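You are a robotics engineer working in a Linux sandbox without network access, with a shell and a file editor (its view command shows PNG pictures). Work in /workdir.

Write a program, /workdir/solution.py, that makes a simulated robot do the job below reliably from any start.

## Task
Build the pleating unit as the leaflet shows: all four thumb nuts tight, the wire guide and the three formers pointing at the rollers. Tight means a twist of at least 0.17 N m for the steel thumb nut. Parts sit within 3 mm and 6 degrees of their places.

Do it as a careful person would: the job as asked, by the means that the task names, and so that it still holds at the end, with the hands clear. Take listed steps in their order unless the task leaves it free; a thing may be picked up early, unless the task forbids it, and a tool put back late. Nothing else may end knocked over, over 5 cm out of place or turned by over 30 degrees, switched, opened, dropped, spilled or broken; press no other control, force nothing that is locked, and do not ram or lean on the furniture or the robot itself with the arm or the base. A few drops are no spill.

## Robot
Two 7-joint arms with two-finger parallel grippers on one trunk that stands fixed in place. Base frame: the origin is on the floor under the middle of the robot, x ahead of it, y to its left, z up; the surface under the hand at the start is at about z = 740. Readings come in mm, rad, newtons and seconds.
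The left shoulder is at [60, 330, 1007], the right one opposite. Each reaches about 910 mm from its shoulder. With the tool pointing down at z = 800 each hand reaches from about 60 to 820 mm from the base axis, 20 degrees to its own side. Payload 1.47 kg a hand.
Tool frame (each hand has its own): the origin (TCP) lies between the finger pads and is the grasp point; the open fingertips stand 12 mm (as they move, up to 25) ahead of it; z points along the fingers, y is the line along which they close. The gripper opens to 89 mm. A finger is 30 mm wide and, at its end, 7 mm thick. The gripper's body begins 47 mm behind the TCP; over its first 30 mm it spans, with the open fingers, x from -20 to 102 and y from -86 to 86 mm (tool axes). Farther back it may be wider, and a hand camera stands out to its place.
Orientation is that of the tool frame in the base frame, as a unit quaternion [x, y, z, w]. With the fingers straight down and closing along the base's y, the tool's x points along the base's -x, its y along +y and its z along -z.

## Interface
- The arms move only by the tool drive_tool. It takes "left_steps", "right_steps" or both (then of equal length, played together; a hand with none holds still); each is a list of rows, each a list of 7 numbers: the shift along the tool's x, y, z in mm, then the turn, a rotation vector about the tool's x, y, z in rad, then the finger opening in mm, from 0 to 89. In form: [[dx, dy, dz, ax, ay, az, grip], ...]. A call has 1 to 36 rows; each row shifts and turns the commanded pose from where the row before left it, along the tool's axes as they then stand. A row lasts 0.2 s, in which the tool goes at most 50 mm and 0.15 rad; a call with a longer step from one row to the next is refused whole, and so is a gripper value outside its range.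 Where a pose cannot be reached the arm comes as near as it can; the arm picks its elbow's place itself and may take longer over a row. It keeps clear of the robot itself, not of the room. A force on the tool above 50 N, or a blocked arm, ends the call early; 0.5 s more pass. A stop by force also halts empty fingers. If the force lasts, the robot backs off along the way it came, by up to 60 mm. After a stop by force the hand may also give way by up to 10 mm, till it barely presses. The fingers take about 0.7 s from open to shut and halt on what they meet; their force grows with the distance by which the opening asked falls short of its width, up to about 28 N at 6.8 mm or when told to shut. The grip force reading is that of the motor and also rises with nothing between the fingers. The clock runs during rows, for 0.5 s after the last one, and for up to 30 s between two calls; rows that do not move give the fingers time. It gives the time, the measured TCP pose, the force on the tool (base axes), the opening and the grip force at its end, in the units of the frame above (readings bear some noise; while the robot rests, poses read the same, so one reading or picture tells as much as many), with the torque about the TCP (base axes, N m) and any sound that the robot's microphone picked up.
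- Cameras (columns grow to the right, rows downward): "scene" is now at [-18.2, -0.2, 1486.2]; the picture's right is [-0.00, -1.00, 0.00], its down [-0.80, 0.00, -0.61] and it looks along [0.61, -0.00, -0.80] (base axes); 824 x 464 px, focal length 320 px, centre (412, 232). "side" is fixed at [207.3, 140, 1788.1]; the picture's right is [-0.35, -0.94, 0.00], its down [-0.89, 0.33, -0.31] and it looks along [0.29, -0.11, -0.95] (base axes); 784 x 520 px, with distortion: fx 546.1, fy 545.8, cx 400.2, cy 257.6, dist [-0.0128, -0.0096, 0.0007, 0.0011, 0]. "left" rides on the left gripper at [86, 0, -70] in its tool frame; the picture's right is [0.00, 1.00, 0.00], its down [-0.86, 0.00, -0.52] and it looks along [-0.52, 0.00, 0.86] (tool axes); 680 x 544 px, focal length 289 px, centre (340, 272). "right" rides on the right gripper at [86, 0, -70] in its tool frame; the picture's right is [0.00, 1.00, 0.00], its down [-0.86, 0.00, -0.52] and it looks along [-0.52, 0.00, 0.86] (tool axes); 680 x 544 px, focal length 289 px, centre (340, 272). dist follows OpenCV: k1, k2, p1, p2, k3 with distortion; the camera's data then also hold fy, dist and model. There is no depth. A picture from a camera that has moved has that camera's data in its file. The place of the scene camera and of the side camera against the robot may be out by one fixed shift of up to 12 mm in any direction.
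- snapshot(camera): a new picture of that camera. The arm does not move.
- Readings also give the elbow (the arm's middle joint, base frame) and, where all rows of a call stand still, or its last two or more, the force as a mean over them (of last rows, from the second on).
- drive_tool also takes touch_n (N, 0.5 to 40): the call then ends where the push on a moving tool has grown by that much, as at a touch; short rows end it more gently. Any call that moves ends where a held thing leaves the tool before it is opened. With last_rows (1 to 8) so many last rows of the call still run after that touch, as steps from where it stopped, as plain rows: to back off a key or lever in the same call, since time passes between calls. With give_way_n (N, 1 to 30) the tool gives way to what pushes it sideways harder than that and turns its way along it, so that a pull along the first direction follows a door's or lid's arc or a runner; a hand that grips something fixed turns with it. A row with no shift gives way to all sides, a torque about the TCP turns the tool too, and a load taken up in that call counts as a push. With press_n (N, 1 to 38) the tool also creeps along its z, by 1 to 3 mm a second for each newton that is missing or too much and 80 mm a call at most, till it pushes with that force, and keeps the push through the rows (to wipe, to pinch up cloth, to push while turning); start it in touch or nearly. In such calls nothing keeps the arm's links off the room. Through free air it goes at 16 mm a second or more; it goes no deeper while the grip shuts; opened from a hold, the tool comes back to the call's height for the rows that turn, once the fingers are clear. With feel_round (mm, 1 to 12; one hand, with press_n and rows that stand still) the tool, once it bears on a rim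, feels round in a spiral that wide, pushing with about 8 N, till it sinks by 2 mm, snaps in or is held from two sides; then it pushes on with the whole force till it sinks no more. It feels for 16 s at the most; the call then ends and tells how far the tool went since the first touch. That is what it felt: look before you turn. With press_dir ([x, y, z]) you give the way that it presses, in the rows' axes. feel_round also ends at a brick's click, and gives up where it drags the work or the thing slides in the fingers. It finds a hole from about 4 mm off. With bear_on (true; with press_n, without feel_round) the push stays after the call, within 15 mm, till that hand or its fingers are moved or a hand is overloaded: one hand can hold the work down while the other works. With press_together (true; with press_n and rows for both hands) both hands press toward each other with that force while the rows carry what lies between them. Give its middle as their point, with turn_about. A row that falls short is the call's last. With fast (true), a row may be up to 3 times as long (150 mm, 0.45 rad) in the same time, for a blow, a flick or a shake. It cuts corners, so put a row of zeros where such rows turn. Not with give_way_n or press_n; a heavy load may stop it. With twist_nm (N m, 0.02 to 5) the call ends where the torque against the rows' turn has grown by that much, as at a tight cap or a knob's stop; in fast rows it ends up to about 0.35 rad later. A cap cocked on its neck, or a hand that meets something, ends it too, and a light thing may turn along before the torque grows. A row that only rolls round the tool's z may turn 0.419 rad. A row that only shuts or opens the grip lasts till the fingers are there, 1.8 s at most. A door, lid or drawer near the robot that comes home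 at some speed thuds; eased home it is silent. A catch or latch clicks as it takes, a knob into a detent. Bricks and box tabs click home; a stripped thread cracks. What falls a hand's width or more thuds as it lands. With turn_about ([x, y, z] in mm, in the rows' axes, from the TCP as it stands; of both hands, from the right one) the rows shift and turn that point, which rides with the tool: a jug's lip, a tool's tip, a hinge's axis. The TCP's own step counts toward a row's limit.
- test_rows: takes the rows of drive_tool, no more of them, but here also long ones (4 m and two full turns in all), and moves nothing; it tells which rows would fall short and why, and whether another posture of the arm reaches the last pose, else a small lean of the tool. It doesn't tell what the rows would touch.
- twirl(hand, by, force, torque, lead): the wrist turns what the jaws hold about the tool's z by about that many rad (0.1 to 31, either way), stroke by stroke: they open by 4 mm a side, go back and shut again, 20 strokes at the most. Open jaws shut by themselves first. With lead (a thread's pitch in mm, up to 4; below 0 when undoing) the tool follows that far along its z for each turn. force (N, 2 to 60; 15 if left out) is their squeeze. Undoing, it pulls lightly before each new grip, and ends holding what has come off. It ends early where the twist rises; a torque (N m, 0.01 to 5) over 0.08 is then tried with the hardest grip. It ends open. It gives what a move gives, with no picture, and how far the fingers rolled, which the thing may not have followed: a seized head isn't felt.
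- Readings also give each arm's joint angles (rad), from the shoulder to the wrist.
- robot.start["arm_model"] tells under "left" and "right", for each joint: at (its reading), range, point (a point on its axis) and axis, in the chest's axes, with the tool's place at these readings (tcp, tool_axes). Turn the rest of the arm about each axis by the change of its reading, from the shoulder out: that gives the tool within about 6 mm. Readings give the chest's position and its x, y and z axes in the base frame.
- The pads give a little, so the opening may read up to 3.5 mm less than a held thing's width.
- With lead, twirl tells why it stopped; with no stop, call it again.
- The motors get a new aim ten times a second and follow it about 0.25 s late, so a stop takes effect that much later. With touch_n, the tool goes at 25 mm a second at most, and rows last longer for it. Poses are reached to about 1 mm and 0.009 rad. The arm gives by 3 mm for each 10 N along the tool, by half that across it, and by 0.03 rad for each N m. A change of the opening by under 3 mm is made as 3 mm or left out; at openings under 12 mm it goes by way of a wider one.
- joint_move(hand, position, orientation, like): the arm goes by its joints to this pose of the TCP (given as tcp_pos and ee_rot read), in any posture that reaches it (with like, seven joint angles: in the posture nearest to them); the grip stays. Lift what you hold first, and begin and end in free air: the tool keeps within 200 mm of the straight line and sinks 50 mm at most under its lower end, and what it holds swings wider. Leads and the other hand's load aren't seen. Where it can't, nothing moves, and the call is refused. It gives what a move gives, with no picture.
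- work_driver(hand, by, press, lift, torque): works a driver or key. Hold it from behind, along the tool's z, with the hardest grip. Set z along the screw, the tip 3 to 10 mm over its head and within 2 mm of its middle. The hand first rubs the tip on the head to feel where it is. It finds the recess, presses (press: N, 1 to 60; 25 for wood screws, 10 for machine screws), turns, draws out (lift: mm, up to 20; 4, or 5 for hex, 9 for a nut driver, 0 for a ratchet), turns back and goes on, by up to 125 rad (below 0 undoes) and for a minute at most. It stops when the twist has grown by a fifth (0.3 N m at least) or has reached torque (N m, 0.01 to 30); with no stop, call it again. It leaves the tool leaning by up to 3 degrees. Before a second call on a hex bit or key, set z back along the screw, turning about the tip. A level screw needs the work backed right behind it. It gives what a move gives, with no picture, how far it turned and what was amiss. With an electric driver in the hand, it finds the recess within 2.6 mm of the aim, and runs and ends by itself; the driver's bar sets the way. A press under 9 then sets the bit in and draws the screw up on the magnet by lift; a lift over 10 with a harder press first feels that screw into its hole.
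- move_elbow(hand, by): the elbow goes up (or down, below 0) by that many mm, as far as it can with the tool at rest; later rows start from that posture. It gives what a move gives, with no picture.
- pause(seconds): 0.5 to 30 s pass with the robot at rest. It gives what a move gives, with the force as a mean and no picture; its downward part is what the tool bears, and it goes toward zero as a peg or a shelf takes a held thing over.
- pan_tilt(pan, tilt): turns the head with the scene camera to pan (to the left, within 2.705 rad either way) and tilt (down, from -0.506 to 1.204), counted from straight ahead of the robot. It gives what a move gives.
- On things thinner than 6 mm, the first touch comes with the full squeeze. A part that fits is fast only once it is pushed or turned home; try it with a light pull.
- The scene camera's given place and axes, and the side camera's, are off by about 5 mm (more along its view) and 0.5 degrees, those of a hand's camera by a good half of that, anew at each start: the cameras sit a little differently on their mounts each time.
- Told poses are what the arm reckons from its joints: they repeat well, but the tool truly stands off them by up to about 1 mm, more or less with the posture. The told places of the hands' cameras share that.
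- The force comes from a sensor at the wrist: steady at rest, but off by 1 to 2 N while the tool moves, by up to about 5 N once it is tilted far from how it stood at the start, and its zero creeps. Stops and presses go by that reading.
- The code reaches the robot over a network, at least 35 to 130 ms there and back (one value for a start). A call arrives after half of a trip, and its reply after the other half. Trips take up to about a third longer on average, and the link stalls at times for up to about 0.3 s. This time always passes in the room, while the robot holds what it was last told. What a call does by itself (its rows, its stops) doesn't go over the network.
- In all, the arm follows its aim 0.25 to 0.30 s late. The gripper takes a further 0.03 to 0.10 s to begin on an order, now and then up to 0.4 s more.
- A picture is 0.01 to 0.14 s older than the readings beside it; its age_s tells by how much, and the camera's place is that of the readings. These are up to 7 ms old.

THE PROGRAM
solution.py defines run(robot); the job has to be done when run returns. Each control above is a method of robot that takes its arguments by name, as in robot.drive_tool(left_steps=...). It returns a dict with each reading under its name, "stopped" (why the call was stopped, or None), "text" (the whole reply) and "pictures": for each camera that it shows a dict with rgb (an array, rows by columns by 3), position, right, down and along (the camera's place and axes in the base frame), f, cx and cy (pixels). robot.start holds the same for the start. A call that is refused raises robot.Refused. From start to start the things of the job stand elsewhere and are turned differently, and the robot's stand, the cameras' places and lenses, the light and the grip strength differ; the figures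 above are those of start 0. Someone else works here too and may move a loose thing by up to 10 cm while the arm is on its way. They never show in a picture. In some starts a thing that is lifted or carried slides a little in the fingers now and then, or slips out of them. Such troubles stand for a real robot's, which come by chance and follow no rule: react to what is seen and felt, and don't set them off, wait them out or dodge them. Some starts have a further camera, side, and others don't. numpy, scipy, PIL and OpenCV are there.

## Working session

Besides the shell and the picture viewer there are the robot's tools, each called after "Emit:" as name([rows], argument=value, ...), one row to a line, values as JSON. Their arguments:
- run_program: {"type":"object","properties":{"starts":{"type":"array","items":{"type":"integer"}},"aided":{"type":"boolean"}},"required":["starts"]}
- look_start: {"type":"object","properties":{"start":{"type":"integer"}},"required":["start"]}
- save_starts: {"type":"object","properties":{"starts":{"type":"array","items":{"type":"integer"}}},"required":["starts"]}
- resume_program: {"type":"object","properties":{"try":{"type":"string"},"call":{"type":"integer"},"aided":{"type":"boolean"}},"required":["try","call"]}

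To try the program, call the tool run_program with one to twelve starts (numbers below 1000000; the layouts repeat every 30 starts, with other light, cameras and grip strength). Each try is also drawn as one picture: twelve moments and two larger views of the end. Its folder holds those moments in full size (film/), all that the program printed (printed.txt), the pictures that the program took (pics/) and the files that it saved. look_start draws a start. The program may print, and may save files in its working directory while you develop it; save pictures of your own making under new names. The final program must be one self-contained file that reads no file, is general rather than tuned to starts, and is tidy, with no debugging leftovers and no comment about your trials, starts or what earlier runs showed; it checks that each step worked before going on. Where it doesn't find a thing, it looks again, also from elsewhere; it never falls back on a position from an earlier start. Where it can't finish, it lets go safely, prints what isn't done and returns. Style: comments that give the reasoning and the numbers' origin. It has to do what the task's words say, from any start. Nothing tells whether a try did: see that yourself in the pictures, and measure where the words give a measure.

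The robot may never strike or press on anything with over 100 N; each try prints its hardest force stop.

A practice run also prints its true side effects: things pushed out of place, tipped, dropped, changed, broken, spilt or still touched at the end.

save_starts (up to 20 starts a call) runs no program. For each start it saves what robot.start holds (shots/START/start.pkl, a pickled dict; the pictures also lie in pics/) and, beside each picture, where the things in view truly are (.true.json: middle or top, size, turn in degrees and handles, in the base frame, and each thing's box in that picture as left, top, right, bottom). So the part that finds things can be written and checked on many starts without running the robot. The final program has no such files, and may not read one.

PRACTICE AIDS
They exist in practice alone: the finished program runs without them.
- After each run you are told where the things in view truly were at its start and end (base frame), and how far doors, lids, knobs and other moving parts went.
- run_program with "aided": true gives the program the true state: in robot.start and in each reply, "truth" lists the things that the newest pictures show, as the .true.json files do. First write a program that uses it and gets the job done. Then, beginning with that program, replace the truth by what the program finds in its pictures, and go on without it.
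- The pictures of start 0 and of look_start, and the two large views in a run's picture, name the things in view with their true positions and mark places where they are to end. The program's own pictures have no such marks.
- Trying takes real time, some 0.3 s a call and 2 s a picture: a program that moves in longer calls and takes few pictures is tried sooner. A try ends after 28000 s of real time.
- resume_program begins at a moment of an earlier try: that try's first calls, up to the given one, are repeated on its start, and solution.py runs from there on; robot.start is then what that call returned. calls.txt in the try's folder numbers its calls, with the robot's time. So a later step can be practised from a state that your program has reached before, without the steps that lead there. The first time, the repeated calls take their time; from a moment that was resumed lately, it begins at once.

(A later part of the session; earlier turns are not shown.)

```bash
cd /workdir && cat src/e_hand.py src/f_plan.py
```

```text
# ---------------------------------------------------------------- moving a hand

TRAVEL = TABLE + 160         # TCP height at which fingers and a held part clear the studs by 20 mm
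WIDE = 89.0


class Trouble(Exception):
    """A step did not work; the job puts things in order and tries again."""


class Slipped(Trouble):
    """The held part has left the fingers."""


def between(A, B, share):
    """The pose that share of the way from A to B."""
    T = A @ pose(turn=share * rotvec(inv(A) @ B))
    T[:3, 3] = A[:3, 3] + share * (B[:3, 3] - A[:3, 3])
    return T


def lean_and_yaw(T):
    """A tool pose as a lean (rotation vector, level) from fingers-down, and the yaw before that lean."""
    axis = np.cross(-Z, T[:3, 2])
    lean = unit(axis) * np.arctan2(np.linalg.norm(axis), -T[2, 2])
    return lean, heading(-(pose(turn=-lean) @ T)[:3, 0])


def hand_boxes(T, opening):
    return [(T @ B, half) for B, half in finger_boxes(opening) + BODY_BOXES]


@lru_cache(maxsize=None)
def hand_corners(opening):
    signs = np.array(list(product((-1, 1), repeat=3)))
    return np.vstack([apply(B, signs * half) for B, half in hand_boxes(np.eye(4), opening)])


def lowest(tools, opening):
    """The height of the hand's lowest corner, for one tool pose or a stack of them."""
    return (tools[..., 2, :3] @ hand_corners(float(opening)).T).min(-1) + tools[..., 2, 3]


class Hand:
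    def __init__(self, robot, side, state):
        self.robot, self.side, self.sign = robot, side, SIDES[side]
        self.state = state       # the latest readings, shared by both hands
        self.shoulder = np.add(state["chest position"], robot.start["arm_model"][side]["point"][0])
        self.home = downward((360, 440 * self.sign, TABLE + 270), self.sign * np.pi / 2)
        self.aim = self.tool     # the commanded pose, which rows start from
        self.grip = WIDE
        self.mount = self.tint = self.plate = None
        self.held = self.hold = None     # the part in the fingers, and its pose in the tool frame
        self.parked = False

    def read(self, name):
        return self.state[f"{self.side}_{name}"]

    @property
    def tool(self):
        return pose(self.read("tcp_pos"), Rotation.from_quat(self.read("ee_rot")).as_rotvec())

    # ---- what the arm can do

    def bearing(self, T):
        """Direction from the shoulder to the wrist."""
        return heading(apply(T, (0, 0, -247)) - self.shoulder)

    def last_joint(self, T):
        """Joint 7 with the elbow up: it is at its end (3.05) when the camera faces the elbow."""
        return wrap(self.sign * (lean_and_yaw(T)[1] - self.bearing(T)) - np.pi)

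    def spare_reach(self, T):
        """From the arm model: the wrist lies 247 mm behind the TCP and 76 mm aside, 649 mm out at most."""
        x, y, z = apply(inv(T), self.shoulder)
        return 649 - np.hypot(np.hypot(x, y) - 76, z + 247)

    def reaches(self, T):
        """A quick judgement for planning; the bounds are those within which test_rows finds no fault."""
        outward, wrist = unit((T[:3, 3] - self.shoulder)[:2]), apply(T, (0, 0, -247))[:2]
        own_shoulder, other_hand = self.shoulder[:2], self.home[:2, 3] * (1, -1)
        return (self.spare_reach(T) > 5 and abs(self.last_joint(T)) < 2.55 and T[:2, 2] @ outward > -0.45
                and np.linalg.norm(wrist - own_shoulder) > 240 and np.linalg.norm(wrist - other_hand) > 230
                and (wrist[0] > 230 or self.sign * wrist[1] > 200))      # clear of the trunk

    def manages(self, poses):
        """Asks the arm whether it can follow these poses from the posture that it is in."""
        poses = poses[::-1][::len(poses) // 36 + 1][::-1]
        try:
            return self.robot.test_rows(**self.rows(poses))["text"].startswith("every row is in reach")
        except self.robot.Refused:
            return False

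    @property
    def wound_up(self):
        """Over many moves the arm can drift out of its elbow-up posture and toward its joints' ends."""
        joints = self.read("joint angles")
        return max(abs(joints[0]), abs(joints[2])) > 1.8 or abs(joints[6] - self.last_joint(self.tool)) > 0.8

    def drawn_in(self, T, reach):
        """The pose, moved level toward the shoulder till it is within that distance."""
        out = (T[:3, 3] - self.shoulder) * (1, 1, 0)
        return shifted(T, -unit(out) * max(0, np.linalg.norm(out) - reach))

    def within_reach(self, T):
        """The nearest pose to look from, if T itself is too far out."""
        poses = [self.drawn_in(T, reach) for reach in range(760, 500, -5)]
        return next((T for T in poses if self.spare_reach(T) > 8), poses[-1])

    def sweep(self, start, goal, joint, step):
        """Poses along a straight way; the hand turns the way that keeps joint 7 (now `joint`) in range."""
        (lean0, yaw0), (lean1, yaw1) = lean_and_yaw(start), lean_and_yaw(goal)
        joint = joint + wrap(self.last_joint(start) - joint)
        turn = self.sign * (self.last_joint(goal) - joint) + wrap(self.bearing(goal) - self.bearing(start))
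        turn += wrap(yaw1 - yaw0 - turn)
        if abs(wrap(turn)) < 0.1:
            turn = wrap(turn)
        # A row may go 50 mm and turn 0.15 rad; easing in and out peaks at 1.5 times the mean pace.
        count = max(distance(start, goal) / step, (abs(turn) + np.linalg.norm(lean1 - lean0)) / 0.14)
        count = int(1.5 * count) + 1
        t = np.arange(1, count + 1) / count
        return [shifted(pose(turn=lean0 + s * (lean1 - lean0)) @ downward((0, 0, 0), yaw0 + s * turn),
                        start[:3, 3] + s * (goal[:3, 3] - start[:3, 3])) for s in t * t * (3 - 2 * t)]

    def route(self, goals, step=48):
        poses, joint = [self.aim], self.read("joint angles")[6]
        for goal in goals:
            poses += self.sweep(poses[-1], goal, joint, step)
            joint = self.last_joint(goal)
        return poses[1:]

    # ---- commands

    def call(self, control, **arguments):
        try:
            reply = getattr(self.robot, control)(**arguments)
        except self.robot.Refused as refusal:
            raise Trouble(f"{control} was refused: {refusal}") from refusal
        self.state.update({k: v for k, v in reply.items() if k != "pictures"})
        self.parked = False
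        return reply["stopped"]

    def rows(self, poses):
        steps = [inv(A) @ B for A, B in zip([self.aim] + poses, poses)]
        return {f"{self.side}_steps": [[*np.round(S[:3, 3], 4).tolist(), *np.round(rotvec(S), 6).tolist(), self.grip]
                                       for S in steps]}

    def follow(self, poses, rest=0, **options):
        """Drives through the poses, a row each. Gives why it was stopped, or None."""
        poses = list(poses) + [poses[-1]] * rest
        for first in range(0, len(poses), 36):
            batch = poses[first:first + 36]
            stopped = self.call("drive_tool", **self.rows(batch), **options)
            miss = distance(batch[-1], self.tool)
            if not stopped and miss > 15 and "press_n" not in options:
                stopped = "it fell short"
            # The commanded pose isn't told. A stop resets it; in free air it is where the tool stands.
            self.aim = self.tool if stopped or miss > 5 and not options else batch[-1]
            if self.held and ("left the tool" in (stopped or "") or self.read("opening") < 8):
                name, self.held = self.held.kind.name, None
                raise Slipped(f"the {name} slipped out of the fingers")
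            if stopped:
                return stopped
        if not options:
            self.aim = between(self.aim, self.tool, 0.3)
        return None

    def go(self, *goals, rest=1):
        """A move through free air."""
        stopped = self.follow(self.route(goals), rest)
        if stopped:
            raise Trouble(f"the {self.side} hand was stopped on its way: {stopped}")

    def line(self, goal, step):
        count = int(np.ceil(max(distance(self.aim, goal) / step, angle(self.aim, goal) / 0.1, 1)))
        return [between(self.aim, goal, (i + 1) / count) for i in range(count)]

    def rise(self):
        """Straight up to the travelling height."""
        if self.aim[2, 3] < TRAVEL - 1:
            self.follow(self.line(at_height(self.aim, TRAVEL), 20))

    def creep(self, by, force, step=5.0):
        """Shifts the hand slowly till it is there or touches. Gives how much of the way is left."""
        goal = shifted(self.aim, by)
        end = self.tool[:3, 3] + by
        stopped = self.follow(self.line(goal, step), touch_n=force)
        return max(0.01, (end - self.tool[:3, 3]) @ unit(by)) if stopped else 0.0

    def feel_round(self):
        """Pushes down lightly and searches in a small spiral till the held part sinks."""
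        self.follow([self.aim] * 10, press_n=8, press_dir=(-self.tool[2, :3]).tolist(), feel_round=3)
        self.creep(-3 * Z, 0.5, step=0.5)        # a stop by touch takes the push off again
        self.aim = self.tool

    def settle(self, goal, point):
        """Brings a point of the tool frame to its goal as exactly as the arm allows.

        The arm leaves out moves under about 1 mm, so each correction is made as a small detour.
        """
        for attempt in range(6):
            miss = apply(goal, point) - apply(self.tool, point)
            turn = angle(goal, self.tool)
            if np.linalg.norm(miss[:2]) < 0.25 + 0.06 * attempt and abs(miss[2]) < 1.2 and turn < 0.012:
                break
            end = self.aim @ inv(self.tool) @ goal if turn >= 0.012 else shifted(self.aim, miss)
            detour = shifted(end, (2.5, 2.5, 2.5))
            if self.follow(self.line(detour, 10) + [detour, end], rest=2):
                raise Trouble("the hand was stopped while lining up")

        self.grip = float(np.clip(opening, 0, WIDE))
        self.call("drive_tool", **{f"{self.side}_steps": [[0, 0, 0, 0, 0, 0, self.grip]]})

    def unwind(self):
        """Goes home by the joints, into the posture with the elbow up and joint 7 far from its ends."""
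        # A move by the joints may sink by 50 mm, so it starts that much over the travelling height.
        up = at_height(self.aim, max(self.aim[2, 3], TRAVEL + 60))
        routes = [self.route([T]) for T in (self.drawn_in(up, 520), self.within_reach(up), up)]
        if self.aim[2, 3] < TRAVEL + 55:
            self.follow(next(filter(self.manages, routes), routes[-1]))
        like = [-self.sign * self.bearing(self.home), -0.3, 0, 2.2, 0, 1.3, self.last_joint(self.home)]
        for _ in range(2):
            try:
                self.call("joint_move", hand=self.side, like=[float(q) for q in like],
                          position=self.home[:3, 3].tolist(),
                          orientation=Rotation.from_matrix(self.home[:3, :3]).as_quat().tolist())
                break
            except Trouble:      # the swing would be too wide: first as near as rows can bring it
                self.follow(self.route([self.home]))
        self.aim = self.tool

    def snap(self):
        picture = self.robot.snapshot(camera=self.side)["pictures"][self.side]
        return View(picture, self.tool[:3, 3], max(self.read("opening"), 0), self.mount, self.tint)


# ---------------------------------------------------------------- choosing grips

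FLOOR_GAP = 2.3              # under the fingers: the arm is off by 1 mm, and so may the part's height be


@dataclass(eq=False)
class Seat:
    """A part's place in the unit, in the plate's frame."""
    kind: Kind
    T: np.ndarray
    entry: float             # how far over its seat the part's underside meets the stud or peg
    name: str


def build_order():
    """The leaflet's steps. Within a step the order is free."""
    ends = {"left": STUD_Y, "right": -STUD_Y}
    crosswise = np.pi / 2 * Z
    base = PLATE_TOP + 0.5       # the face lies that much over the bevelled edge that pictures show

    def saddles(kind, foot, height):
        return [Seat(kind, pose((NIP_X, y, base + foot + height / 2), crosswise),
                     STUD_TOP - base - foot, f"{side} {kind.name}") for side, y in ends.items()]

    def roller(kind, axis):
        # The journals (10 mm thick) have to pass between the studs from their tops on.
        return [Seat(kind, pose((NIP_X, 0, base + axis), crosswise), STUD_TOP - base - axis + 5, kind.name)]

    nuts = [Seat(NUT, pose((x, y, base + 77)), STUD_TOP - base - 70, f"{row} {side} thumb nut")
            for row, x in zip(("near", "far"), STUD_X) for side, y in ends.items()]
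    formers = [[Seat(kind, pose((PEG_X, y, base), -crosswise), PEG_TOP - base, kind.name)]
               for kind, y in ((PURPLE_FORMER, -66), (GREEN_FORMER, -22), (YELLOW_FORMER, 22), (WIRE_GUIDE, 66))]
    return [saddles(GOLD_SADDLE, 0, 22), roller(BARE_ROLLER, 22), saddles(BLACK_SADDLE, 22, 32),
            roller(RED_ROLLER, 54), saddles(BLUE_SADDLE, 54, 16), nuts, *formers]


@dataclass
class Grip:
    G: np.ndarray            # the tool's pose in the part's frame
    width: float
    cost: float
    square: bool             # the pads lie flat on the part, so its pose in the hand is known


def grips_for(kind):
    """All ways to pinch a kind's main solid: closing axis, lean about it, depth and sideways offset."""
    centre, half = kind.shape.solids[0].box
    half = abs(centre[:3, :3]) @ half
    closing = {"saddle": ((0, 0), (1, 1.5), (2, 1.5)), "former": ((0, 0), (1, 1.5), (2, 1.5)),
               "roller": ((1, 0),), "nut": ((0, 0),)}[kind.family]
    asides = (0,) if kind.family == "roller" else (0, -7, 7, -11, 11, *{"nut": [15], "saddle": [-20, 20]}.get(kind.family, []))
    grips = []
    for axis, cost in closing:
        width = 2 * half[axis] + (kind.family == "former" and axis == 2) * 3
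        # Points of the pinched face; on a round part, of the line that the pads touch.
        extent = half * (np.arange(3) != axis) * {"nut": (0, 0, 1), "roller": (1, 0, 0)}.get(kind.family, 1)
        face = np.stack(np.meshgrid(*(np.linspace(-e, e, int(e) + 1) for e in extent)), -1).reshape(-1, 3)
        home = -Z if axis != 2 else -X
        for y in (np.eye(3)[axis], -np.eye(3)[axis]):
            for lean in np.radians(np.arange(-180, 180, 7.5)):
                z = pose(turn=lean * y)[:3, :3] @ home
                x = np.cross(y, z)
                # Leant far, a finger's corner would meet the table unless the finger is set aside.
                for aside in asides:
                    under = face[abs(face @ x - aside) < 13]
                    if not len(under):
                        continue
                    first = (under @ z).min()
                    # Depth of the pads past the first point they cover. 13 mm holds well.
                    for depth in (11, 9, 7, 5, 4) if kind.family == "roller" else (18, 13, 11, 9, 7):
                        at = centre[:3, 3] + aside * x + (first + depth - tip_reach(width)) * z
                        price = cost + 0.008 * aside ** 2 + 0.15 * max(0, 13 - depth) + 0.01 * abs(18 - depth)
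                        if kind.family == "roller" and depth < 9:      # only good for fetching it nearer
                            price += 3
                        G = pose_of_axes(at, x, y, z)
                        grips.append(Grip(G, width, price, True))
                        if kind.family in ("former", "saddle") and depth == 13 and width < 40 and abs(aside) != 7:
                            # Far away, a lean across the pads may be the only one that gains reach.
                            pads = pose((0, 0, tip_reach(width) - 6))
                            grips += [Grip(G @ pads @ pose(turn=roll * X) @ inv(pads), width, price + 3 + 8 * abs(roll), False)
                                      for roll in (-0.39, -0.26, -0.13, 0.13, 0.26, 0.39)]
    return grips


def same_poses(kind, T):
    """The poses that a round part at T may as well be taken to have."""
    if kind is NUT:
        return [T @ pose(turn=a * Z) for a in np.arange(0, np.pi, np.pi / 12)]
    if kind.family == "roller":
        return [T @ pose(turn=a * X) for a in np.radians(np.arange(-45, 46, 3.75))]
    return [T]


def nearest_twin(kind, T, other):
    """The pose that looks the same as T and is turned least against the other."""
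    T = min((T @ twin for twin in kind.twins), key=lambda T: angle(T, other))
    if kind.family in ("nut", "roller"):
        a, b = (P[:3, 2 if kind is NUT else 0] for P in (other, T))
        if a @ b > 0.5:
            T = shifted(pose(turn=np.cross(a, b)) @ shifted(other, -other[:3, 3]), T[:3, 3])
    return T


@dataclass
class Plan:
    hand: Hand
    part: Part
    grip: Grip
    G: np.ndarray            # the tool's pose in the frame of the part as it lies
    opening: float           # of the fingers on their way in
    cost: float
    seat: Seat = None        # where it goes: a seat, or a spot on the table
    goal: np.ndarray = None  # the tool's pose there, for a seat in the plate's frame
    drop: float = 0.0        # how far over its place the part has to be let go
    plate: np.ndarray = None     # the plate's pose as it was last seen from over the seat

    @property
    def seated(self):
        """The part's pose in its seat, in the plate's frame."""
        return self.goal @ inv(self.G)


class Planner:
    def __init__(self, world, hands):
        self.world, self.hands = world, hands
        self.grips = {kind.name: grips_for(kind) for kind in KINDS}
        self.failed = []         # (hand, tool pose) of grips that didn't work

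    def room(self, tool, openings, obstacles, floor):
        """Least gap round the hand, down at the part and on its straight way there."""
        if min(lowest(tool, opening) for opening in openings) < floor + FLOOR_GAP:
            return -1.0
        gap = clearance([b for opening in openings for b in hand_boxes(tool, opening)], obstacles)
        if gap > 0:
            way = [b for back in (20, 45, 75, 110) for b in hand_boxes(tool @ pose((0, 0, -back)), max(openings))]
            gap = min(gap, clearance(way, obstacles))
        return gap

    def pick_room(self, plan):
        """Least gap to other things. It is below 0 too if the hand would meet the part before the pads do."""
        part, grip, tool = plan.part, plan.grip, plan.part.T @ plan.G
        if part.kind.family == "former" and clearance(hand_boxes(tool, grip.width + 5), part.boxes()[1:]) < 0:
            return -1.0
        if not grip.square and clearance(hand_boxes(tool, plan.opening), part.boxes()) < 1.5:
            return -1.0
        return self.room(tool, (grip.width, plan.opening), self.world.obstacles(but=part), self.world.floor(part.T[:3, 3]))

    def picks(self, part, hands=None):
        """Ways to take the part up, cheapest first; room round the hand isn't checked yet."""
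        grips = self.grips[part.kind.name]
        G = np.array([g.G for g in grips])
        plans = []
        for T in same_poses(part.kind, part.T):
            tools = T @ G
            lean = np.arccos(np.clip(-tools[:, 2, 2], -1, 1))
            # The camera stands out on the tool's +x side and mustn't be leant toward the table.
            usable = (lean < 1.2) & (tools[:, 2, 0] > -0.5) & ((abs(tools[:, 2, 1]) < 0.4) | (part.kind.family == "roller"))
            for i in np.flatnonzero(usable):
                if lowest(tools[i], grips[i].width) < TABLE + FLOOR_GAP:
                    continue
                own_lean = np.arccos(np.clip(-grips[i].G[2, 2], -1, 1))
                if part.kind.family == "roller" and own_lean > 0.55:
                    continue
                for hand in hands or self.hands:
                    if hand.spare_reach(tools[i]) > 5:
                        cost = grips[i].cost + 3 * lean[i] + 3 * own_lean * (part.kind.family == "roller")
                        cost += 0.15 * abs(hand.last_joint(tools[i])) + 0.3 * (hand.spare_reach(tools[i]) < 20)
                        cost += 2 * sum(h is hand and distance(F, tools[i]) < 12 and angle(F, tools[i]) < 0.3
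                                        for h, F in self.failed)
                        plans.append(Plan(hand, part, grips[i], inv(part.T) @ tools[i], 0, cost))
        return sorted(plans, key=lambda p: p.cost)

    def can_pick(self, plan):
        tool = plan.part.T @ plan.G
        return plan.hand.reaches(tool) and plan.hand.reaches(backed_off(tool)) and self.has_room(plan)

    def has_room(self, plan):
        """Also sets the opening: as wide as there is room for."""
        for spare, needed in ((18, 4.0), (11, 2.5), (7, 1.5)):
            plan.opening = min(WIDE, plan.grip.width + spare)
            if self.pick_room(plan) > needed:
                return True
        return False

    def can_seat(self, plan, seat):
        """Checks that the hand can bring the part to the seat in this grip, and notes how."""
        kind, hand, grip = seat.kind, plan.hand, plan.grip
        if not grip.square:
            return False
        if kind is NUT:      # it is turned about the tool's z, so it must be held on that axis
            if np.linalg.norm(grip.G[:2, 3]) > 0.1 or grip.G[2, 2] > -0.999:
                return False
            goals = [seat.T @ pose(turn=a * Z) @ grip.G for a in (np.pi / 2, -np.pi / 2)]
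            goals = [g for g in goals if g[0, 0] > 0]
        else:
            goals = [seat.T @ twin @ grip.G for twin in kind.twins]
        plate, obstacles = self.world.plate, self.world.obstacles(but=plan.part)
        fallen = [p for p in self.world.loose if p is not plan.part and self.world.on_plate(p.T)]
        if clearance(kind.shape.boxes(plate @ seat.T), [b for p in fallen for b in p.boxes()]) < 0:
            return False
        for goal in sorted(goals, key=lambda g: abs(hand.last_joint(plate @ g))):
            tool = plate @ goal
            if tool[2, 2] > -0.85 or not (hand.reaches(tool) and hand.reaches(shifted(tool, (seat.entry + 14) * Z))):
                continue
            # A saddle slides down its studs by itself, so it may be let go a little early.
            for drop in range(0, 13, 2) if kind.family == "saddle" else (0,):
                if self.room(shifted(tool, drop * Z), (grip.width + 7,), obstacles, TABLE + PLATE_TOP) > 1.2:
                    plan.seat, plan.goal, plan.drop = seat, goal, drop
                    return True
        return False

    def direct(self, parts, seats, hands=None):
        """The best way to take one of the parts straight to one of the seats, or None."""
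        best, tried = None, {}
        for plan in sorted((p for part in parts for p in self.picks(part, hands)), key=lambda p: p.cost):
            if plan.cost > (best.cost if best else 3.6):
                break
            key = (plan.hand.side, id(plan.grip))
            if key not in tried:
                near = sorted(seats, key=lambda s: -plan.hand.sign * s.T[1, 3])
                tried[key] = any(self.can_seat(plan, seat) for seat in near) and (plan.seat, plan.goal, plan.drop)
            if tried[key] and self.can_pick(plan):
                plan.seat, plan.goal, plan.drop = tried[key]
                plan.cost += 0.1 * plan.drop + 0.4 * (plan.opening < min(WIDE, plan.grip.width + 12))
                if best is None or plan.cost < best.cost:
                    best = plan
        return best

    def spots(self, part, towards):
        """Free places on the table in easy reach, the roomiest and nearest first."""
        x0, x1, y0, y1 = self.world.area(90)
        x, y = np.meshgrid(np.arange(max(x0, 340), 640, 25), np.arange(max(y0, -430), min(y1, 430), 25))
        grid = np.column_stack([x.ravel(), y.ravel(), np.full(x.size, TABLE + 8)])
        free = np.min([np.linalg.norm(np.maximum(abs(apply(inv(B), grid)) - half, 0), axis=1)
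                       for B, half in self.world.obstacles(but=part)], 0)
        size = np.linalg.norm(part.kind.shape.corners(np.eye(4))[:, :2], axis=1).max()
        cost = (np.linalg.norm(grid - towards, axis=1) + 0.3 * np.linalg.norm(grid - part.T[:3, 3], axis=1)
                - 6 * np.minimum(free - size, 35))
        order = [i for i in np.argsort(cost) if free[i] > min(size, 60) + 8]
        kept = []
        for i in order:
            if all(np.linalg.norm(grid[i] - k) > 45 for k in kept):
                kept.append(grid[i] * (1, 1, 0) + TABLE * Z)
        return kept

    def put_downs(self, plan, rest, towards):
        """Poses of the part on the table, resting that way, that this grip allows."""
        part, hand, shape = plan.part, plan.hand, plan.part.kind.shape
        obstacles = self.world.obstacles(but=part)
        yaws = np.arange(0, 2 * np.pi, np.pi / 6)
        for spot in self.spots(part, towards):
            poses = [pose(spot, yaw * Z) @ rest for yaw in yaws]
            for T in sorted(poses, key=lambda T: abs(hand.last_joint(T @ plan.G))):
                tool = shifted(T @ plan.G, plan.drop * Z)
                if not (hand.reaches(tool) and hand.reaches(backed_off(tool))):
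                    continue
                gap = self.room(tool, (plan.grip.width, min(WIDE, plan.grip.width + 14)), obstacles, TABLE - 1)
                if gap > 10 and clearance(shape.boxes(T), obstacles) > 12:
                    yield T

    def turnings(self, parts, turns):
        """Picks after which a part can be set down that many regrips from upright, each with that rest."""
        found = []
        for part in (p for p in parts if p.kind.turns(p.T) > turns - 1):     # never farther from upright
            kind = part.kind
            rests = [resting(kind.shape, up) for up, t in kind.all_ups if t == turns]
            for plan in self.picks(part):
                if (kind.family, turns) in (("roller", 0), ("nut", 1)):      # a round part rests on any side
                    up = -plan.G[:3, 2] * ((1, 1, 0) if kind is NUT else (0, 1, 1))
                    rests = [resting(kind.shape, up)] if np.linalg.norm(up) > 0.35 else []
                for rest in rests:
                    tool = rest @ plan.G
                    drop = max(0, FLOOR_GAP - 0.5 - lowest(tool, plan.grip.width))
                    # A nut is too small for the fingers to clear the table both before and after a quarter turn.
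                    if tool[2, 2] < -0.35 and abs(tool[2, 1]) < 0.4 and drop <= 10 * (kind is NUT):
                        cost = plan.cost + 4 * np.arccos(min(1, -tool[2, 2])) ** 2 + 0.5 * drop
                        found.append((cost, plan, rest, drop))
        for _, plan, rest, drop in sorted(found, key=lambda f: f[0]):
            if self.can_pick(plan):
                plan.drop = drop
                yield plan, rest

    def relay(self, parts, seats):
        """A way to set a part down where it can be taken to a seat from, or at least nearer to upright."""
        towards = min(((self.world.plate @ s.T)[:3, 3] for s in seats),
                      key=lambda at: np.linalg.norm(at - parts[0].T[:3, 3]))
        towards = np.array([towards[0] - 180, 0.6 * towards[1], TABLE])
        for turns in (0, 1, 2):
            for plan, rest in islice(self.turnings(parts, turns), 8):
                for T in islice(self.put_downs(plan, rest, towards), 24):
                    # A part never lands exactly as meant, so the next move must allow for 0.1 rad either way.
                    landings = [pose(T[:3, 3], turn * Z) @ shifted(T, -T[:3, 3]) for turn in (-0.1, 0.1)]
                    if all(self.leads_on(plan.part, landing, seats, turns) for landing in landings):
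                        plan.goal = shifted(T @ plan.G, plan.drop * Z)
                        return plan
        return None

    def leads_on(self, part, T, seats, turns):
        """Whether the part, if it lay at T, could be taken to a seat or turned nearer to upright."""
        lying, part.T = part.T, T
        try:
            if turns:
                return any(next(self.turnings([part], fewer), None) for fewer in range(turns))
            plan = self.direct([part], seats)
            return plan is not None and plan.cost < 2.2
        finally:
            part.T = lying


def backed_off(tool):
    """The pose on the tool's own axis from which the hand looks at a part and travels."""
    return tool @ pose((0, 0, -np.clip((TRAVEL - tool[2, 3]) / -tool[2, 2], 0, 150)))
```

```bash
cd /workdir && cat src/g_job.py; cat dev/build.py dev/ed.py
```

```text
# ---------------------------------------------------------------- the job

THREAD_PITCH = 1.25          # M8
THREAD_LENGTH = 8.5          # a nut slides down its stud till this far over its seat
TIGHT = 0.17                 # N m, from the task
TWIST = TIGHT + 0.09         # the wrist's reading is noisy, so a nut gets up to 0.06 less than is asked


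class Job:
    def __init__(self, robot):
        self.robot = robot
        state = {k: v for k, v in robot.start.items() if k != "pictures"}
        self.hands = [Hand(robot, side, state) for side in SIDES]
        self.world = self.planner = None
        self.steps = build_order()       # the seats still empty, step by step
        self.stuck = 0                   # how often no grip was found
        self.round = cycle(self.lookouts())
        self.sides = cycle(np.pi * np.array([0.5, 1.0, 1.5, 0.75, 1.25, 0.3]))

    # ---- getting about

    def park(self, hand):
        """Out of the other hand's way, on its own side."""
        if not hand.parked:
            if self.world is not None:
                self.travel(hand, hand.home, alone=True)
            if self.world is None or hand.wound_up:
                hand.unwind()
            hand.parked = True

    def clear_way(self, hand, route, margin):
        """Whether hand and load keep that far from everything, checked every 8 mm: less than a nut is wide."""
        obstacles = self.world.obstacles()
        boxes = hand_boxes(np.eye(4), hand.read("opening"))
        boxes += hand.held.kind.shape.boxes(hand.hold) if hand.held else hand_boxes(np.eye(4), hand.grip)
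        for A, B in zip([hand.aim] + route, route):
            count = int(max(distance(A, B) / 8, angle(A, B) / 0.07)) + 1
            for T in (between(A, B, (i + 1) / count) for i in range(count)):
                if hand.spare_reach(T) < 1 or clearance([(T @ P, half) for P, half in boxes], obstacles) < margin:
                    return False
        return True

    def travel(self, hand, goal, alone=False, rest=1):
        """From one pose in the air to another: straight, or by way of places nearer the shoulder."""
        for other in self.hands:
            if other is not hand and not alone:
                self.park(other)

        def inward(T, up):
            return at_height(hand.drawn_in(T, 560), max(T[2, 3], TRAVEL + up))

        for unwound in (False, True):
            start = hand.aim
            high = [at_height(T, max(T[2, 3], TRAVEL)) for T in (start, goal)]
            ways = [[], high[:1], high[1:], high, [high[0], inward(start, 0), inward(goal, 0), high[1]],
                    [inward(start, 20), inward(goal, 20)], [inward(start, 90), inward(goal, 90)]]
            # A short cut needs room, as the arm lags and cuts corners at speed. The last way is over everything.
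            for way, margin in zip(ways, (20, 20, 20, 2, 2, 10, -np.inf)):
                route = hand.route(way + [goal])
                if (self.world is None or self.clear_way(hand, route, margin)) and hand.manages(route):
                    return hand.go(*way, goal, rest=rest)
            dbg("UNMANAGED", hand.side, goal[:3, 3], unwound, hand.read("joint angles"))  #D
            if not unwound:
                hand.unwind()
        raise Trouble(f"the {hand.side} hand finds no way")

    def go_look(self, hand, T, rest=1):
        hand.grip = WIDE
        try:
            self.travel(hand, hand.within_reach(T), rest=rest)
        except Trouble:          # a picture from where the hand stopped is of use too
            hand.follow([hand.aim], rest=2)

    def look(self, hand, doubted=None):
        view = hand.snap()
        self.world.read(view, doubted)
        dbg_view(self, hand, view)  #D
        return view

    def lookouts(self):
        """Places to look from, in the order tried. Each view covers about 700 x 400 mm."""
        for x, yaw, rows in ((580, 0.5, (66, 290)), (580, 1.5, (150, 400)), (580, 0.5, (490,)),
                             (420, 1.0, (100, 380)), (660, 0.25, (120, 400)), (420, 0.5, (-30, 200))):
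            for hand in self.hands:
                for y in rows:
                    yield hand, downward((x, hand.sign * y, TABLE + 270), hand.sign * yaw * np.pi)

    # ---- finding things

    def survey(self):
        """Finds the plate, calibrates both cameras on it, and lists the parts."""
        for hand in self.hands:
            self.park(hand)
        views, plate = {hand: [] for hand in self.hands}, None
        for count, (hand, T) in enumerate(self.lookouts(), 1):
            self.go_look(hand, T)
            views[hand].append(hand.snap())
            plate = find_plate(sum(views.values(), []), 0.65) if count >= 4 else None
            if plate is not None:
                break
        else:
            raise Trouble("the base plate was not found")
        for hand in reversed(self.hands):
            hand.tint = np.median([v.tint for v in views[hand]], 0)
            inward = unit((hand.shoulder - plate[:3, 3]) * (1, 1, 0))
            for yaw, height in ((0.5, 175), (0.85, 200), (1.15, 170), (1.5, 190)):
                T = downward(plate[:3, 3] + 70 * inward + height * Z, hand.sign * yaw * np.pi)
                self.go_look(hand, T @ pose((-35, 0, 0)), rest=2)
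                views[hand].append(hand.snap())
            hand.mount, hand.plate, miss = calibrate(views[hand], plate)
            dbg("calibrated", hand.side, hand.mount[:3, 3], rotvec(hand.mount) * 1e3, hand.plate[:2, 3], rotvec(hand.plate)[2] * 1e3, miss)  #D
            if miss > 0.5:
                raise Trouble(f"the {hand.side} camera's pictures of the plate don't agree")
            for view in views[hand]:
                view.set_mount(hand.mount)
        plate = between(self.hands[0].plate, self.hands[1].plate, 0.5)
        views = sorted(sum(views.values(), []), key=lambda v: -v.eye[2])
        self.world = World(plate, find_leaflet(views, plate))
        for view in views:
            self.world.read(view)
        self.planner = Planner(self.world, self.hands)
        dbg_world(self)  #D

    def find(self, kind, wanted):
        """Looks round till that many loose parts of the kind are known; after ten looks, one will do."""
        for count in range(2 * len(list(self.lookouts()))):
            if len(self.world.of_kind(kind)) >= (wanted if count < 10 else 1):
                return self.world.of_kind(kind)
            if count >= 6:       # it should have shown by now, so it may have been knocked over
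                self.world.dropped.add(kind)
            hand, T = next(self.round)
            self.go_look(hand, T)
            self.look(hand)
        raise Trouble(f"no {kind.name} is to be seen")

    def inspect(self, part):
        """Looks at a part that there seems to be no grip for, from another side each time."""
        hand = min(self.hands, key=lambda h: np.linalg.norm(part.T[:3, 3] - h.shoulder))
        above = at_height(downward(part.T[:3, 3], hand.sign * next(self.sides)), TRAVEL + 20)
        self.go_look(hand, hand.drawn_in(above, 600))
        self.look(hand, doubted=part)
        self.world.forget(part)

    # ---- taking up and setting down

    def see_again(self, plan):
        """Finds the part afresh from just over it. False if it doesn't lie as the plan has it."""
        hand, kind, planned = plan.hand, plan.part.kind, plan.part.T
        hand.grip = WIDE
        if hand.wound_up:
            dbg("WOUND", hand.side, hand.read("joint angles"), hand.last_joint(hand.tool))  #D
            self.park(hand)
        self.travel(hand, backed_off(planned @ plan.G))
        view = self.look(hand, doubted=plan.part)
        for part in self.world.of_kind(kind):
            T = nearest_twin(kind, part.T, planned)
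            dbg("   again", T[:3, 3] - planned[:3, 3], angle(T, planned), part.quality, part.propped, part.view is view)  #D
            if part.view is view and distance(T, planned) < 15 and angle(T, planned) < 0.2:
                plan.part, part.T = part, T
                if not hand.manages(hand.line(T @ plan.G, 25)):
                    raise Trouble(f"the {hand.side} hand can't get down to the {kind.name}")
                return self.planner.has_room(plan)
        self.world.forget(plan.part)
        self.planner.failed.append((hand, planned @ plan.G))
        return False

    def close_on(self, plan, part):
        """Takes the part, from a pose just short of it, and lifts it clear."""
        hand, tool = plan.hand, part.T @ plan.G
        # Someone may move things meanwhile, so the last stretch is made by touch.
        if hand.follow(hand.line(tool, 5), touch_n=7) and distance(hand.tool, tool) > 2.5:
            raise Trouble(f"the fingers met something on their way to the {part.kind.name}")
        # The pads centre the part and square it; along them it stays where it lay.
        hand.hold = inv(plan.G)
        hand.hold[[0, 2], 3] = (inv(hand.tool) @ part.T)[[0, 2], 3]
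        opening = hand.grip
        hand.set_grip(0)
        dbg("gripped", part.kind.name, hand.read("opening"), plan.grip.width, (inv(tool) @ hand.tool)[:3, 3], hand.read("wrist_force"))  #D
        closed = -4.5 < hand.read("opening") - plan.grip.width < (2 if plan.grip.square else 6)
        if closed and plan.grip.square:
            # Down here a neighbour may hide a small part, which is looked at again in the air.
            # But a roller that was moved along its axis is as wide as ever, and mustn't be lifted by its end.
            closed = self.see_hold(hand, hand.snap(), part.kind, part.propped) or part.kind.family != "roller"
        if not closed:
            hand.set_grip(opening)
            raise Trouble(f"the fingers did not close properly on the {part.kind.name}")
        hand.held = part

    def pick(self, plan):
        hand, tool = plan.hand, plan.part.T @ plan.G
        hand.grip = plan.opening
        hand.follow(hand.line(backed_off(tool), 20), rest=2)
        hand.go(tool @ pose((0, 0, -55)))
        self.close_on(plan, plan.part)
        self.world.forget(plan.part)
        # Straight up at first; on the plate all the way, since the part may have fallen over a stud.
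        up, clear = at_height(hand.aim, TRAVEL), shifted(backed_off(tool), 5 * Z)
        if self.world.on_plate(plan.part.T) and hand.reaches(up):
            hand.go(up, rest=0)
        else:
            hand.go(shifted(hand.aim, 20 * Z), clear, rest=0)
        dev_drop(self, plan)  #D

    def see_hold(self, hand, view, kind, slipped):
        """Measures how the part sits between the pads, where it can slide and swivel. False if it isn't seen."""
        pads = pose((0, 0, tip_reach(view.opening) - 6))
        asides, sags, swivels = (0, -2.5, 2.5), (0,), (0,)
        if slipped:
            sags, swivels = (0, 3, 6, -3), (0, -0.1, 0.1, -0.2, 0.2)
        if kind.family == "roller":
            asides, swivels = (0,), 0.35 * np.array(swivels)
        guesses = [view.tool @ pads @ pose((x, 0, z), a * Y) @ inv(pads) @ hand.hold
                   for x in asides for z in sags for a in swivels]
        before = view.tool @ hand.hold

        def handicap(T):
            # One picture hardly tells a sag from a shift aside, but a part that slides goes down.
            by = T[:3, 3] - before[:3, 3]
            aside = np.linalg.norm(by[:2]) * (kind.family != "roller")
            moved = slipped and (distance(T, before) > 1.2 or angle(T, before) > 0.03)
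            return 0.06 * moved + 0.04 * aside + 0.006 * abs(by[2]) + 0.02 * max(by[2], 0) + 0.4 * angle(T, before)

        T, support, right = view.best_fit(kind, guesses, handicap, (1, 0.3, 0.5, 0.002, 0.012, 0.002), view.tool)
        seen = support > 0.65 or support > 0.5 and right > 0.2       # steel may mirror the dark hand
        hold = inv(view.tool) @ T
        dbg("hold", hold[:3, 3] - hand.hold[:3, 3], rotvec(hold @ inv(hand.hold)) * 1e3, support, *dbg_hold(hand, kind, T))  #D
        dbg_fit(view, [(kind.shape, T)])  #D
        if seen:
            hand.hold = hold
        return seen

    def let_go(self, hand, spare):
        hand.held = None
        hand.set_grip(hand.read("opening") + spare)

    def put_down(self, hand, tool):
        """Lowers the held part by touch till the tool is at that pose, and leaves it there."""
        self.travel(hand, backed_off(tool), rest=0)
        hand.go(shifted(tool, 30 * Z))
        if not hand.creep(-23 * Z, 5):
            hand.creep(-10 * Z, 4, step=1.5)
        self.let_go(hand, 6)
        hand.follow([hand.aim], rest=3)      # between the fingers a round part comes to rest and can't roll off
        self.let_go(hand, 6)
        self.withdraw(hand)

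    def withdraw(self, hand):
        """Backs the empty hand off along its fingers, and looks at what it left."""
        hand.follow(hand.line(backed_off(hand.aim), 25))
        hand.set_grip(WIDE)
        return self.look(hand)

    # ---- fitting

    def see_plate(self, plan, view):
        """Notes the plate's pose in this picture, against which the camera's errors mostly cancel. False if unseen."""
        hand = plan.hand

        def fit(T, loose=1, spans=(4, 2, 1.5)):
            hiders = self.world.hiders(T)
            if hand.held:
                hiders.append((hand.held.kind.shape, view.tool @ hand.hold))
            return view.fit(PLATE, T, loose * np.array([1, 1, 0, 0, 0, 0.004]), spans=spans, hiders=hiders)

        plate, support = fit(hand.plate)
        if support < 0.8:        # it stands loose on the table, so it may have been pushed or moved
            guesses = [T @ pose((x, y, 0)) for T in (hand.plate, find_plate([view], 0.2)) if T is not None
                       for x in (-4, 0, 4) for y in (-4, 0, 4)]
            other = max((fit(fit(T, 10, (14, 8, 5))[0]) for T in guesses), key=lambda f: f[1])
            if other[1] > max(0.72, support + 0.06):
                plate, support = other
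        dbg("plate", plate[:2, 3] - hand.plate[:2, 3], (rotvec(plate) - rotvec(hand.plate))[2] * 1e3, support)  #D
        # The arm's own errors make it seem off by up to 1 mm and 0.003 rad; more than that is a true move.
        if support > 0.65 and (distance(plate, hand.plate) > 1.5 or angle(plate, hand.plate) > 0.005):
            move = plate @ inv(hand.plate)
            for thing in (self.world, *self.hands):
                thing.plate = move @ thing.plate
            for part in self.world.fitted:
                part.T = move @ part.T
        seen = support > 0.55    # a grainy picture alone bears out up to 0.45 of any edges
        plan.plate = plate if seen else hand.plate
        return seen

    def line_up(self, plan):
        """Brings the held part 4 mm over its studs or peg."""
        hand, seat, expected = plan.hand, plan.seat, plan.hand.plate
        over = shifted(expected @ plan.seated @ inv(hand.hold), (seat.entry + 12) * Z)
        if distance(hand.aim, at_height(over, hand.aim[2, 3])) < 8:
            hand.go(at_height(hand.aim, over[2, 3]), over, rest=2)
        else:
            self.travel(hand, over, rest=2)
        view = hand.snap()
        if not self.see_hold(hand, view, seat.kind, slipped=True):
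            raise Trouble(f"the {seat.name} is not to be seen between the fingers")
        if not self.see_plate(plan, view) or distance(plan.plate @ seat.T, expected @ seat.T) > 10:
            raise Trouble("the base plate is not where it was")
        goal = shifted(plan.plate @ plan.seated @ inv(hand.hold), (seat.entry + 4) * Z)
        if angle(inv(plan.G), hand.hold) > 0.25 or not hand.reaches(goal):
            raise Trouble(f"the {seat.name} has swivelled too far in the fingers")
        goal = shifted(goal, DEV_OFFSET)  #D
        hand.settle(goal, hand.hold[:3, 3])
        dbg("settled", apply(hand.tool, hand.hold[:3, 3]) - (plan.plate @ plan.seated)[:3, 3], rotvec(hand.tool @ inv(goal)) * 1e3)  #D

    def lower(self, plan, feel):
        """Lowers the lined-up part onto its studs or peg. False if it is caught on the way."""
        hand, seat, family = plan.hand, plan.seat, plan.seat.kind.family
        end = THREAD_LENGTH if family == "nut" else plan.drop

        def height():
            return (hand.tool @ hand.hold - plan.plate @ plan.seated)[2, 3]

        def down():
            # Slowly past the top of the stud or peg, briskly along it, slowly onto the seat.
            for level, force, step in ((seat.entry - 6, 5, 1), (end + 7, 10, 5), (end if plan.drop else end - 2, 6, 1)):
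                if height() > level + 1.5:
                    hand.creep((level - height()) * Z, force, step)
                    dbg("   down to", level, "height", height(), hand.read("wrist_force"), hand.read("torque"))  #D
                if height() > max(level, end) + (5 if family == "saddle" and level <= end else 2.5):
                    return False
            return True

        if down():
            return True
        if not feel or family == "roller":
            return False
        hand.feel_round()
        dbg("   felt", height(), hand.state["text"][-300:])  #D
        return down()

    def tighten(self, plan, height):
        """Turns a nut, which is that far over its seat, till it is tight. One call makes three turns."""
        hand, tool = plan.hand, plan.plate @ plan.goal
        if SKIP_TWIRL: return True  #D
        for _ in range(6):
            # The tool creeps over the strokes, so it is set on the stud's axis anew for each call.
            over = shifted(tool, max(height, 0.5) * Z)
            hand.grip = plan.grip.width + 12
            hand.follow(hand.route([shifted(over, 8 * Z)]))
            hand.follow(hand.line(over, 4), touch_n=7)
            hand.settle(over, (0, 0, 0))
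            # Pads that squeeze with only 20 N slip at about 0.22 N m. Once they have rolled on
            # past the seat, the nut has had all they can give, and a lower mark just confirms it.
            mark = TWIST if height > -1 else TIGHT + 0.05
            stopped = hand.call("twirl", hand=hand.side, by=31, lead=THREAD_PITCH, torque=mark)
            rolled, hand.aim = hand.state["fingers rolled"], hand.tool
            hand.set_grip(hand.grip)
            dbg("twirl", hand.tool[:3, 3] - tool[:3, 3], hand.state["fingers rolled"], hand.state["strokes"], *dbg_hold(hand, NUT, hand.plate @ plan.seated))  #D
            height -= rolled * THREAD_PITCH / (2 * np.pi)
            slipped = re.search(r"at about ([\d.]+) N m", stopped or "")
            if "torque asked for" in (stopped or "") or slipped and float(slipped[1]) > TIGHT + 0.04:
                return True
        return False

    def look_down(self, plan):
        """A picture from over the seat, in which the plate is measured afresh."""
        hand = plan.hand
        hand.rise()
        self.go_look(hand, at_height(hand.plate @ plan.goal, TRAVEL + 10), rest=3)
        view = hand.snap()
        self.see_plate(plan, view)
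        return view

    def see_seat(self, plan):
        """Gives the pose of the part in the seat and how high it rides, or None if it isn't there."""
        view, shape = self.look_down(plan), plan.seat.kind.shape
        target = plan.plate @ plan.seated
        hiders = [(PLATE, plan.plate), *self.world.hiders(plan.plate)]
        guesses = [shifted(target, up * Z) for up in np.arange(0, plan.seat.entry + 3, 3)]
        T, support, right = view.best_fit(plan.seat.kind, guesses, lambda T: 0.01 * min(3, distance(T, target)),
                                          (0.5, 0.5, 2, 0.02, 0.02, 0.02), target, hiders)
        rise = (shape.corners(T) - shape.corners(target))[:, 2].max()
        dbg("seat", plan.seat.name, T[:3, 3] - target[:3, 3], rise, support, *dbg_hold(plan.hand, plan.seat.kind, T))  #D
        dbg_fit(view, [(shape, T)])  #D
        if SKIP_TWIRL and plan.seat.kind is NUT: rise -= 8.5  #D
        # From above, a roller's height shows poorly. But it can only ride high if it is off along its axis.
        if plan.seat.kind.family == "roller" and rise < 6 and np.linalg.norm((T - target)[:2, 3]) < 1.3:
            rise = 0.0
        return (T, rise) if support > 0.5 and right > 0.2 else None

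    def insert(self, plan):
        """Brings the held part into its seat and sees that it is there."""
        hand, seat, tight = plan.hand, plan.seat, False
        for attempt in range(5):
            try:
                if hand.held:
                    self.line_up(plan)
                    if not self.lower(plan, feel=attempt > 0):
                        continue
                    self.let_go(hand, 8)
                    tight = seat.kind is NUT and self.tighten(plan, THREAD_LENGTH)
            except Slipped:
                dbg("SLIPPED", hand.tool[:3, 3])  #D
                if distance(at_height(hand.tool, TABLE), at_height(hand.plate @ plan.goal, TABLE)) > 25:
                    raise        # else it may have fallen right onto its studs
            seen = self.see_seat(plan)
            if seen is None:
                raise Trouble(f"the {seat.name} is not in its place")
            T, rise = seen
            if rise < 2.8 and (tight or seat.kind is not NUT):
                self.world.fitted.append(Part(seat.kind, self.world.plate @ plan.seated))
                return
            if seat.kind is NUT:
                tight = self.tighten(plan, rise)
            else:                # it is caught on something: lift it off and set it in again
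                hand.grip = plan.grip.width + 9
                hand.follow(hand.line(shifted(T @ plan.G, max(30, plan.drop) * Z), 20), rest=4)
                self.close_on(plan, Part(seat.kind, shifted(T, plan.drop * Z * (rise < plan.drop)), True))
        raise Trouble(f"the {seat.name} does not go into its place")

    def recover(self, plan):
        """After trouble: puts a held part back where it was taken from, and frees the hand."""
        hand = plan.hand
        for _ in range(3):
            try:
                if hand.held:
                    hand.rise()
                    self.put_down(hand, plan.part.T @ plan.G)
                else:
                    self.withdraw(hand)
                return
            except Slipped:
                pass
            except Trouble:      # the arm may have worked itself into an awkward posture
                hand.unwind()
        raise Trouble(f"the {hand.side} hand could not be freed")

    def check_plate(self, plan):
        """Makes sure of the plate's place, as the trouble may have pushed it or come of its being moved."""
        hand = plan.hand
        for yaw in (0.5, 1.0, 1.5, 0.75, 1.25):
            self.go_look(hand, downward(self.world.plate[:3, 3] + 270 * Z, hand.sign * yaw * np.pi), rest=2)
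            view = hand.snap()
            if self.see_plate(plan, view):
                return self.world.read(view)
        raise Trouble("the base plate is no longer to be found")

    # ---- the whole job

    def choose(self, seats):
        """The next move: a part to a seat, or to a better place on the table. None if there is no grip."""
        kind = seats[0].kind
        parts = self.find(kind, len(seats))
        fallen = [p for p in parts if self.world.on_plate(p.T)]      # there it is in the way
        for group in filter(None, (fallen, parts)):
            plan = self.planner.direct(group, seats) or self.planner.relay(group, seats)
            if plan:
                return plan
        dbg("NOPLAN", [(p.T[:3, 3].round(), p.kind.turns(p.T), p.propped, p.quality) for p in parts])  #D
        self.stuck += 1
        if self.stuck % 3 == 0:  # looking again hasn't helped, so a neighbour has to make room
            others = [p for p in self.world.loose if p.kind is not kind and distance(p.T, parts[0].T) < 130]
            for other in sorted(others, key=lambda p: distance(p.T, parts[0].T)):
                plan = self.planner.relay([other], [s for step in self.steps for s in step if s.kind is other.kind])
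                if plan:
                    return plan
        self.inspect(parts[self.stuck % len(parts)])
        return None

    def work(self, seats):
        """One move toward filling one of the seats. Gives the plan if it did."""
        plan = self.choose(seats)
        if plan is None:
            return None
        dbg_plan(plan)  #D
        try:
            if self.see_again(plan):
                self.pick(plan)
                if plan.seat:
                    self.insert(plan)
                    return plan
                self.put_down(plan.hand, plan.goal)
        except Trouble as trouble:
            dbg("TROUBLE", trouble)  #D
            self.planner.failed.append((plan.hand, plan.part.T @ plan.G))
            lifted = plan.part not in self.world.loose
            if lifted:           # it may have tumbled
                self.world.dropped.add(plan.part.kind)
            self.recover(plan)
            if lifted:
                self.check_plate(plan)
        return None

    def go_over(self, plan):
        """Tries a fitted nut once more: noise may have stopped it early, or its neighbour have eased it."""
        for _ in range(3):
            try:
                self.look_down(plan)
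                if self.tighten(plan, 0):
                    return plan.hand.rise()
            except Trouble:
                self.recover(plan)
        print(f"The {plan.seat.name} may not be tight.")

    def build(self):
        self.survey()
        if STOP_AFTER_SURVEY: return  #D
        for seats in self.steps:
            if DEV_ONLY and seats[0].kind.family not in DEV_ONLY: continue  #D
            done = []
            # A tumbled part takes up to three moves and as many looks, and it may fall again and again.
            for _ in range(30 + 10 * len(seats)):
                plan = self.work(seats)
                if plan:
                    seats.remove(plan.seat)
                    done.append(plan)
                if not seats:
                    break
            else:
                raise Trouble(f"the {seats[0].name} could not be fitted")
            for plan in done:
                if plan.seat.kind is NUT:
                    self.go_over(plan)

    def leave(self):
        """Sets down what is still held and takes both hands away from the work."""
        for hand in self.hands:
            try:
                if hand.held:
                    self.put_down(hand, hand.held.T @ inv(hand.hold))
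                self.park(hand)
            except Trouble as trouble:
                print(f"The {hand.side} hand could not be taken clear: {trouble}.")


def run(robot):
    job = Job(robot)
    try:
        job.build()
    except Trouble as trouble:
        missing = [seat.name for seats in job.steps for seat in seats]
        print(f"Not finished: {trouble}. Not fitted: {', '.join(missing)}.")
    finally:
        job.leave()
import glob,sys
src=''.join(open(f).read() for f in sorted(glob.glob('/workdir/src/*.py')))
if 'final' in sys.argv:
    src=''.join(l for l in src.splitlines(True) if not l.rstrip().endswith('#D'))
else:
    src+=open('/workdir/dev/hook.py').read()
    for a in sys.argv[1:]: src+='\n'+a+'\n'
compile(src,'solution.py','exec'); open('/workdir/solution.py','w').write(src); print(len(src.splitlines()),'lines')
def sub(f,a,b):
    import glob
    f=glob.glob('/workdir/src/'+f+'*')[0]
    s=open(f).read(); assert s.count(a)==1,(f,s.count(a),a); open(f,'w').write(s.replace(a,b))
```

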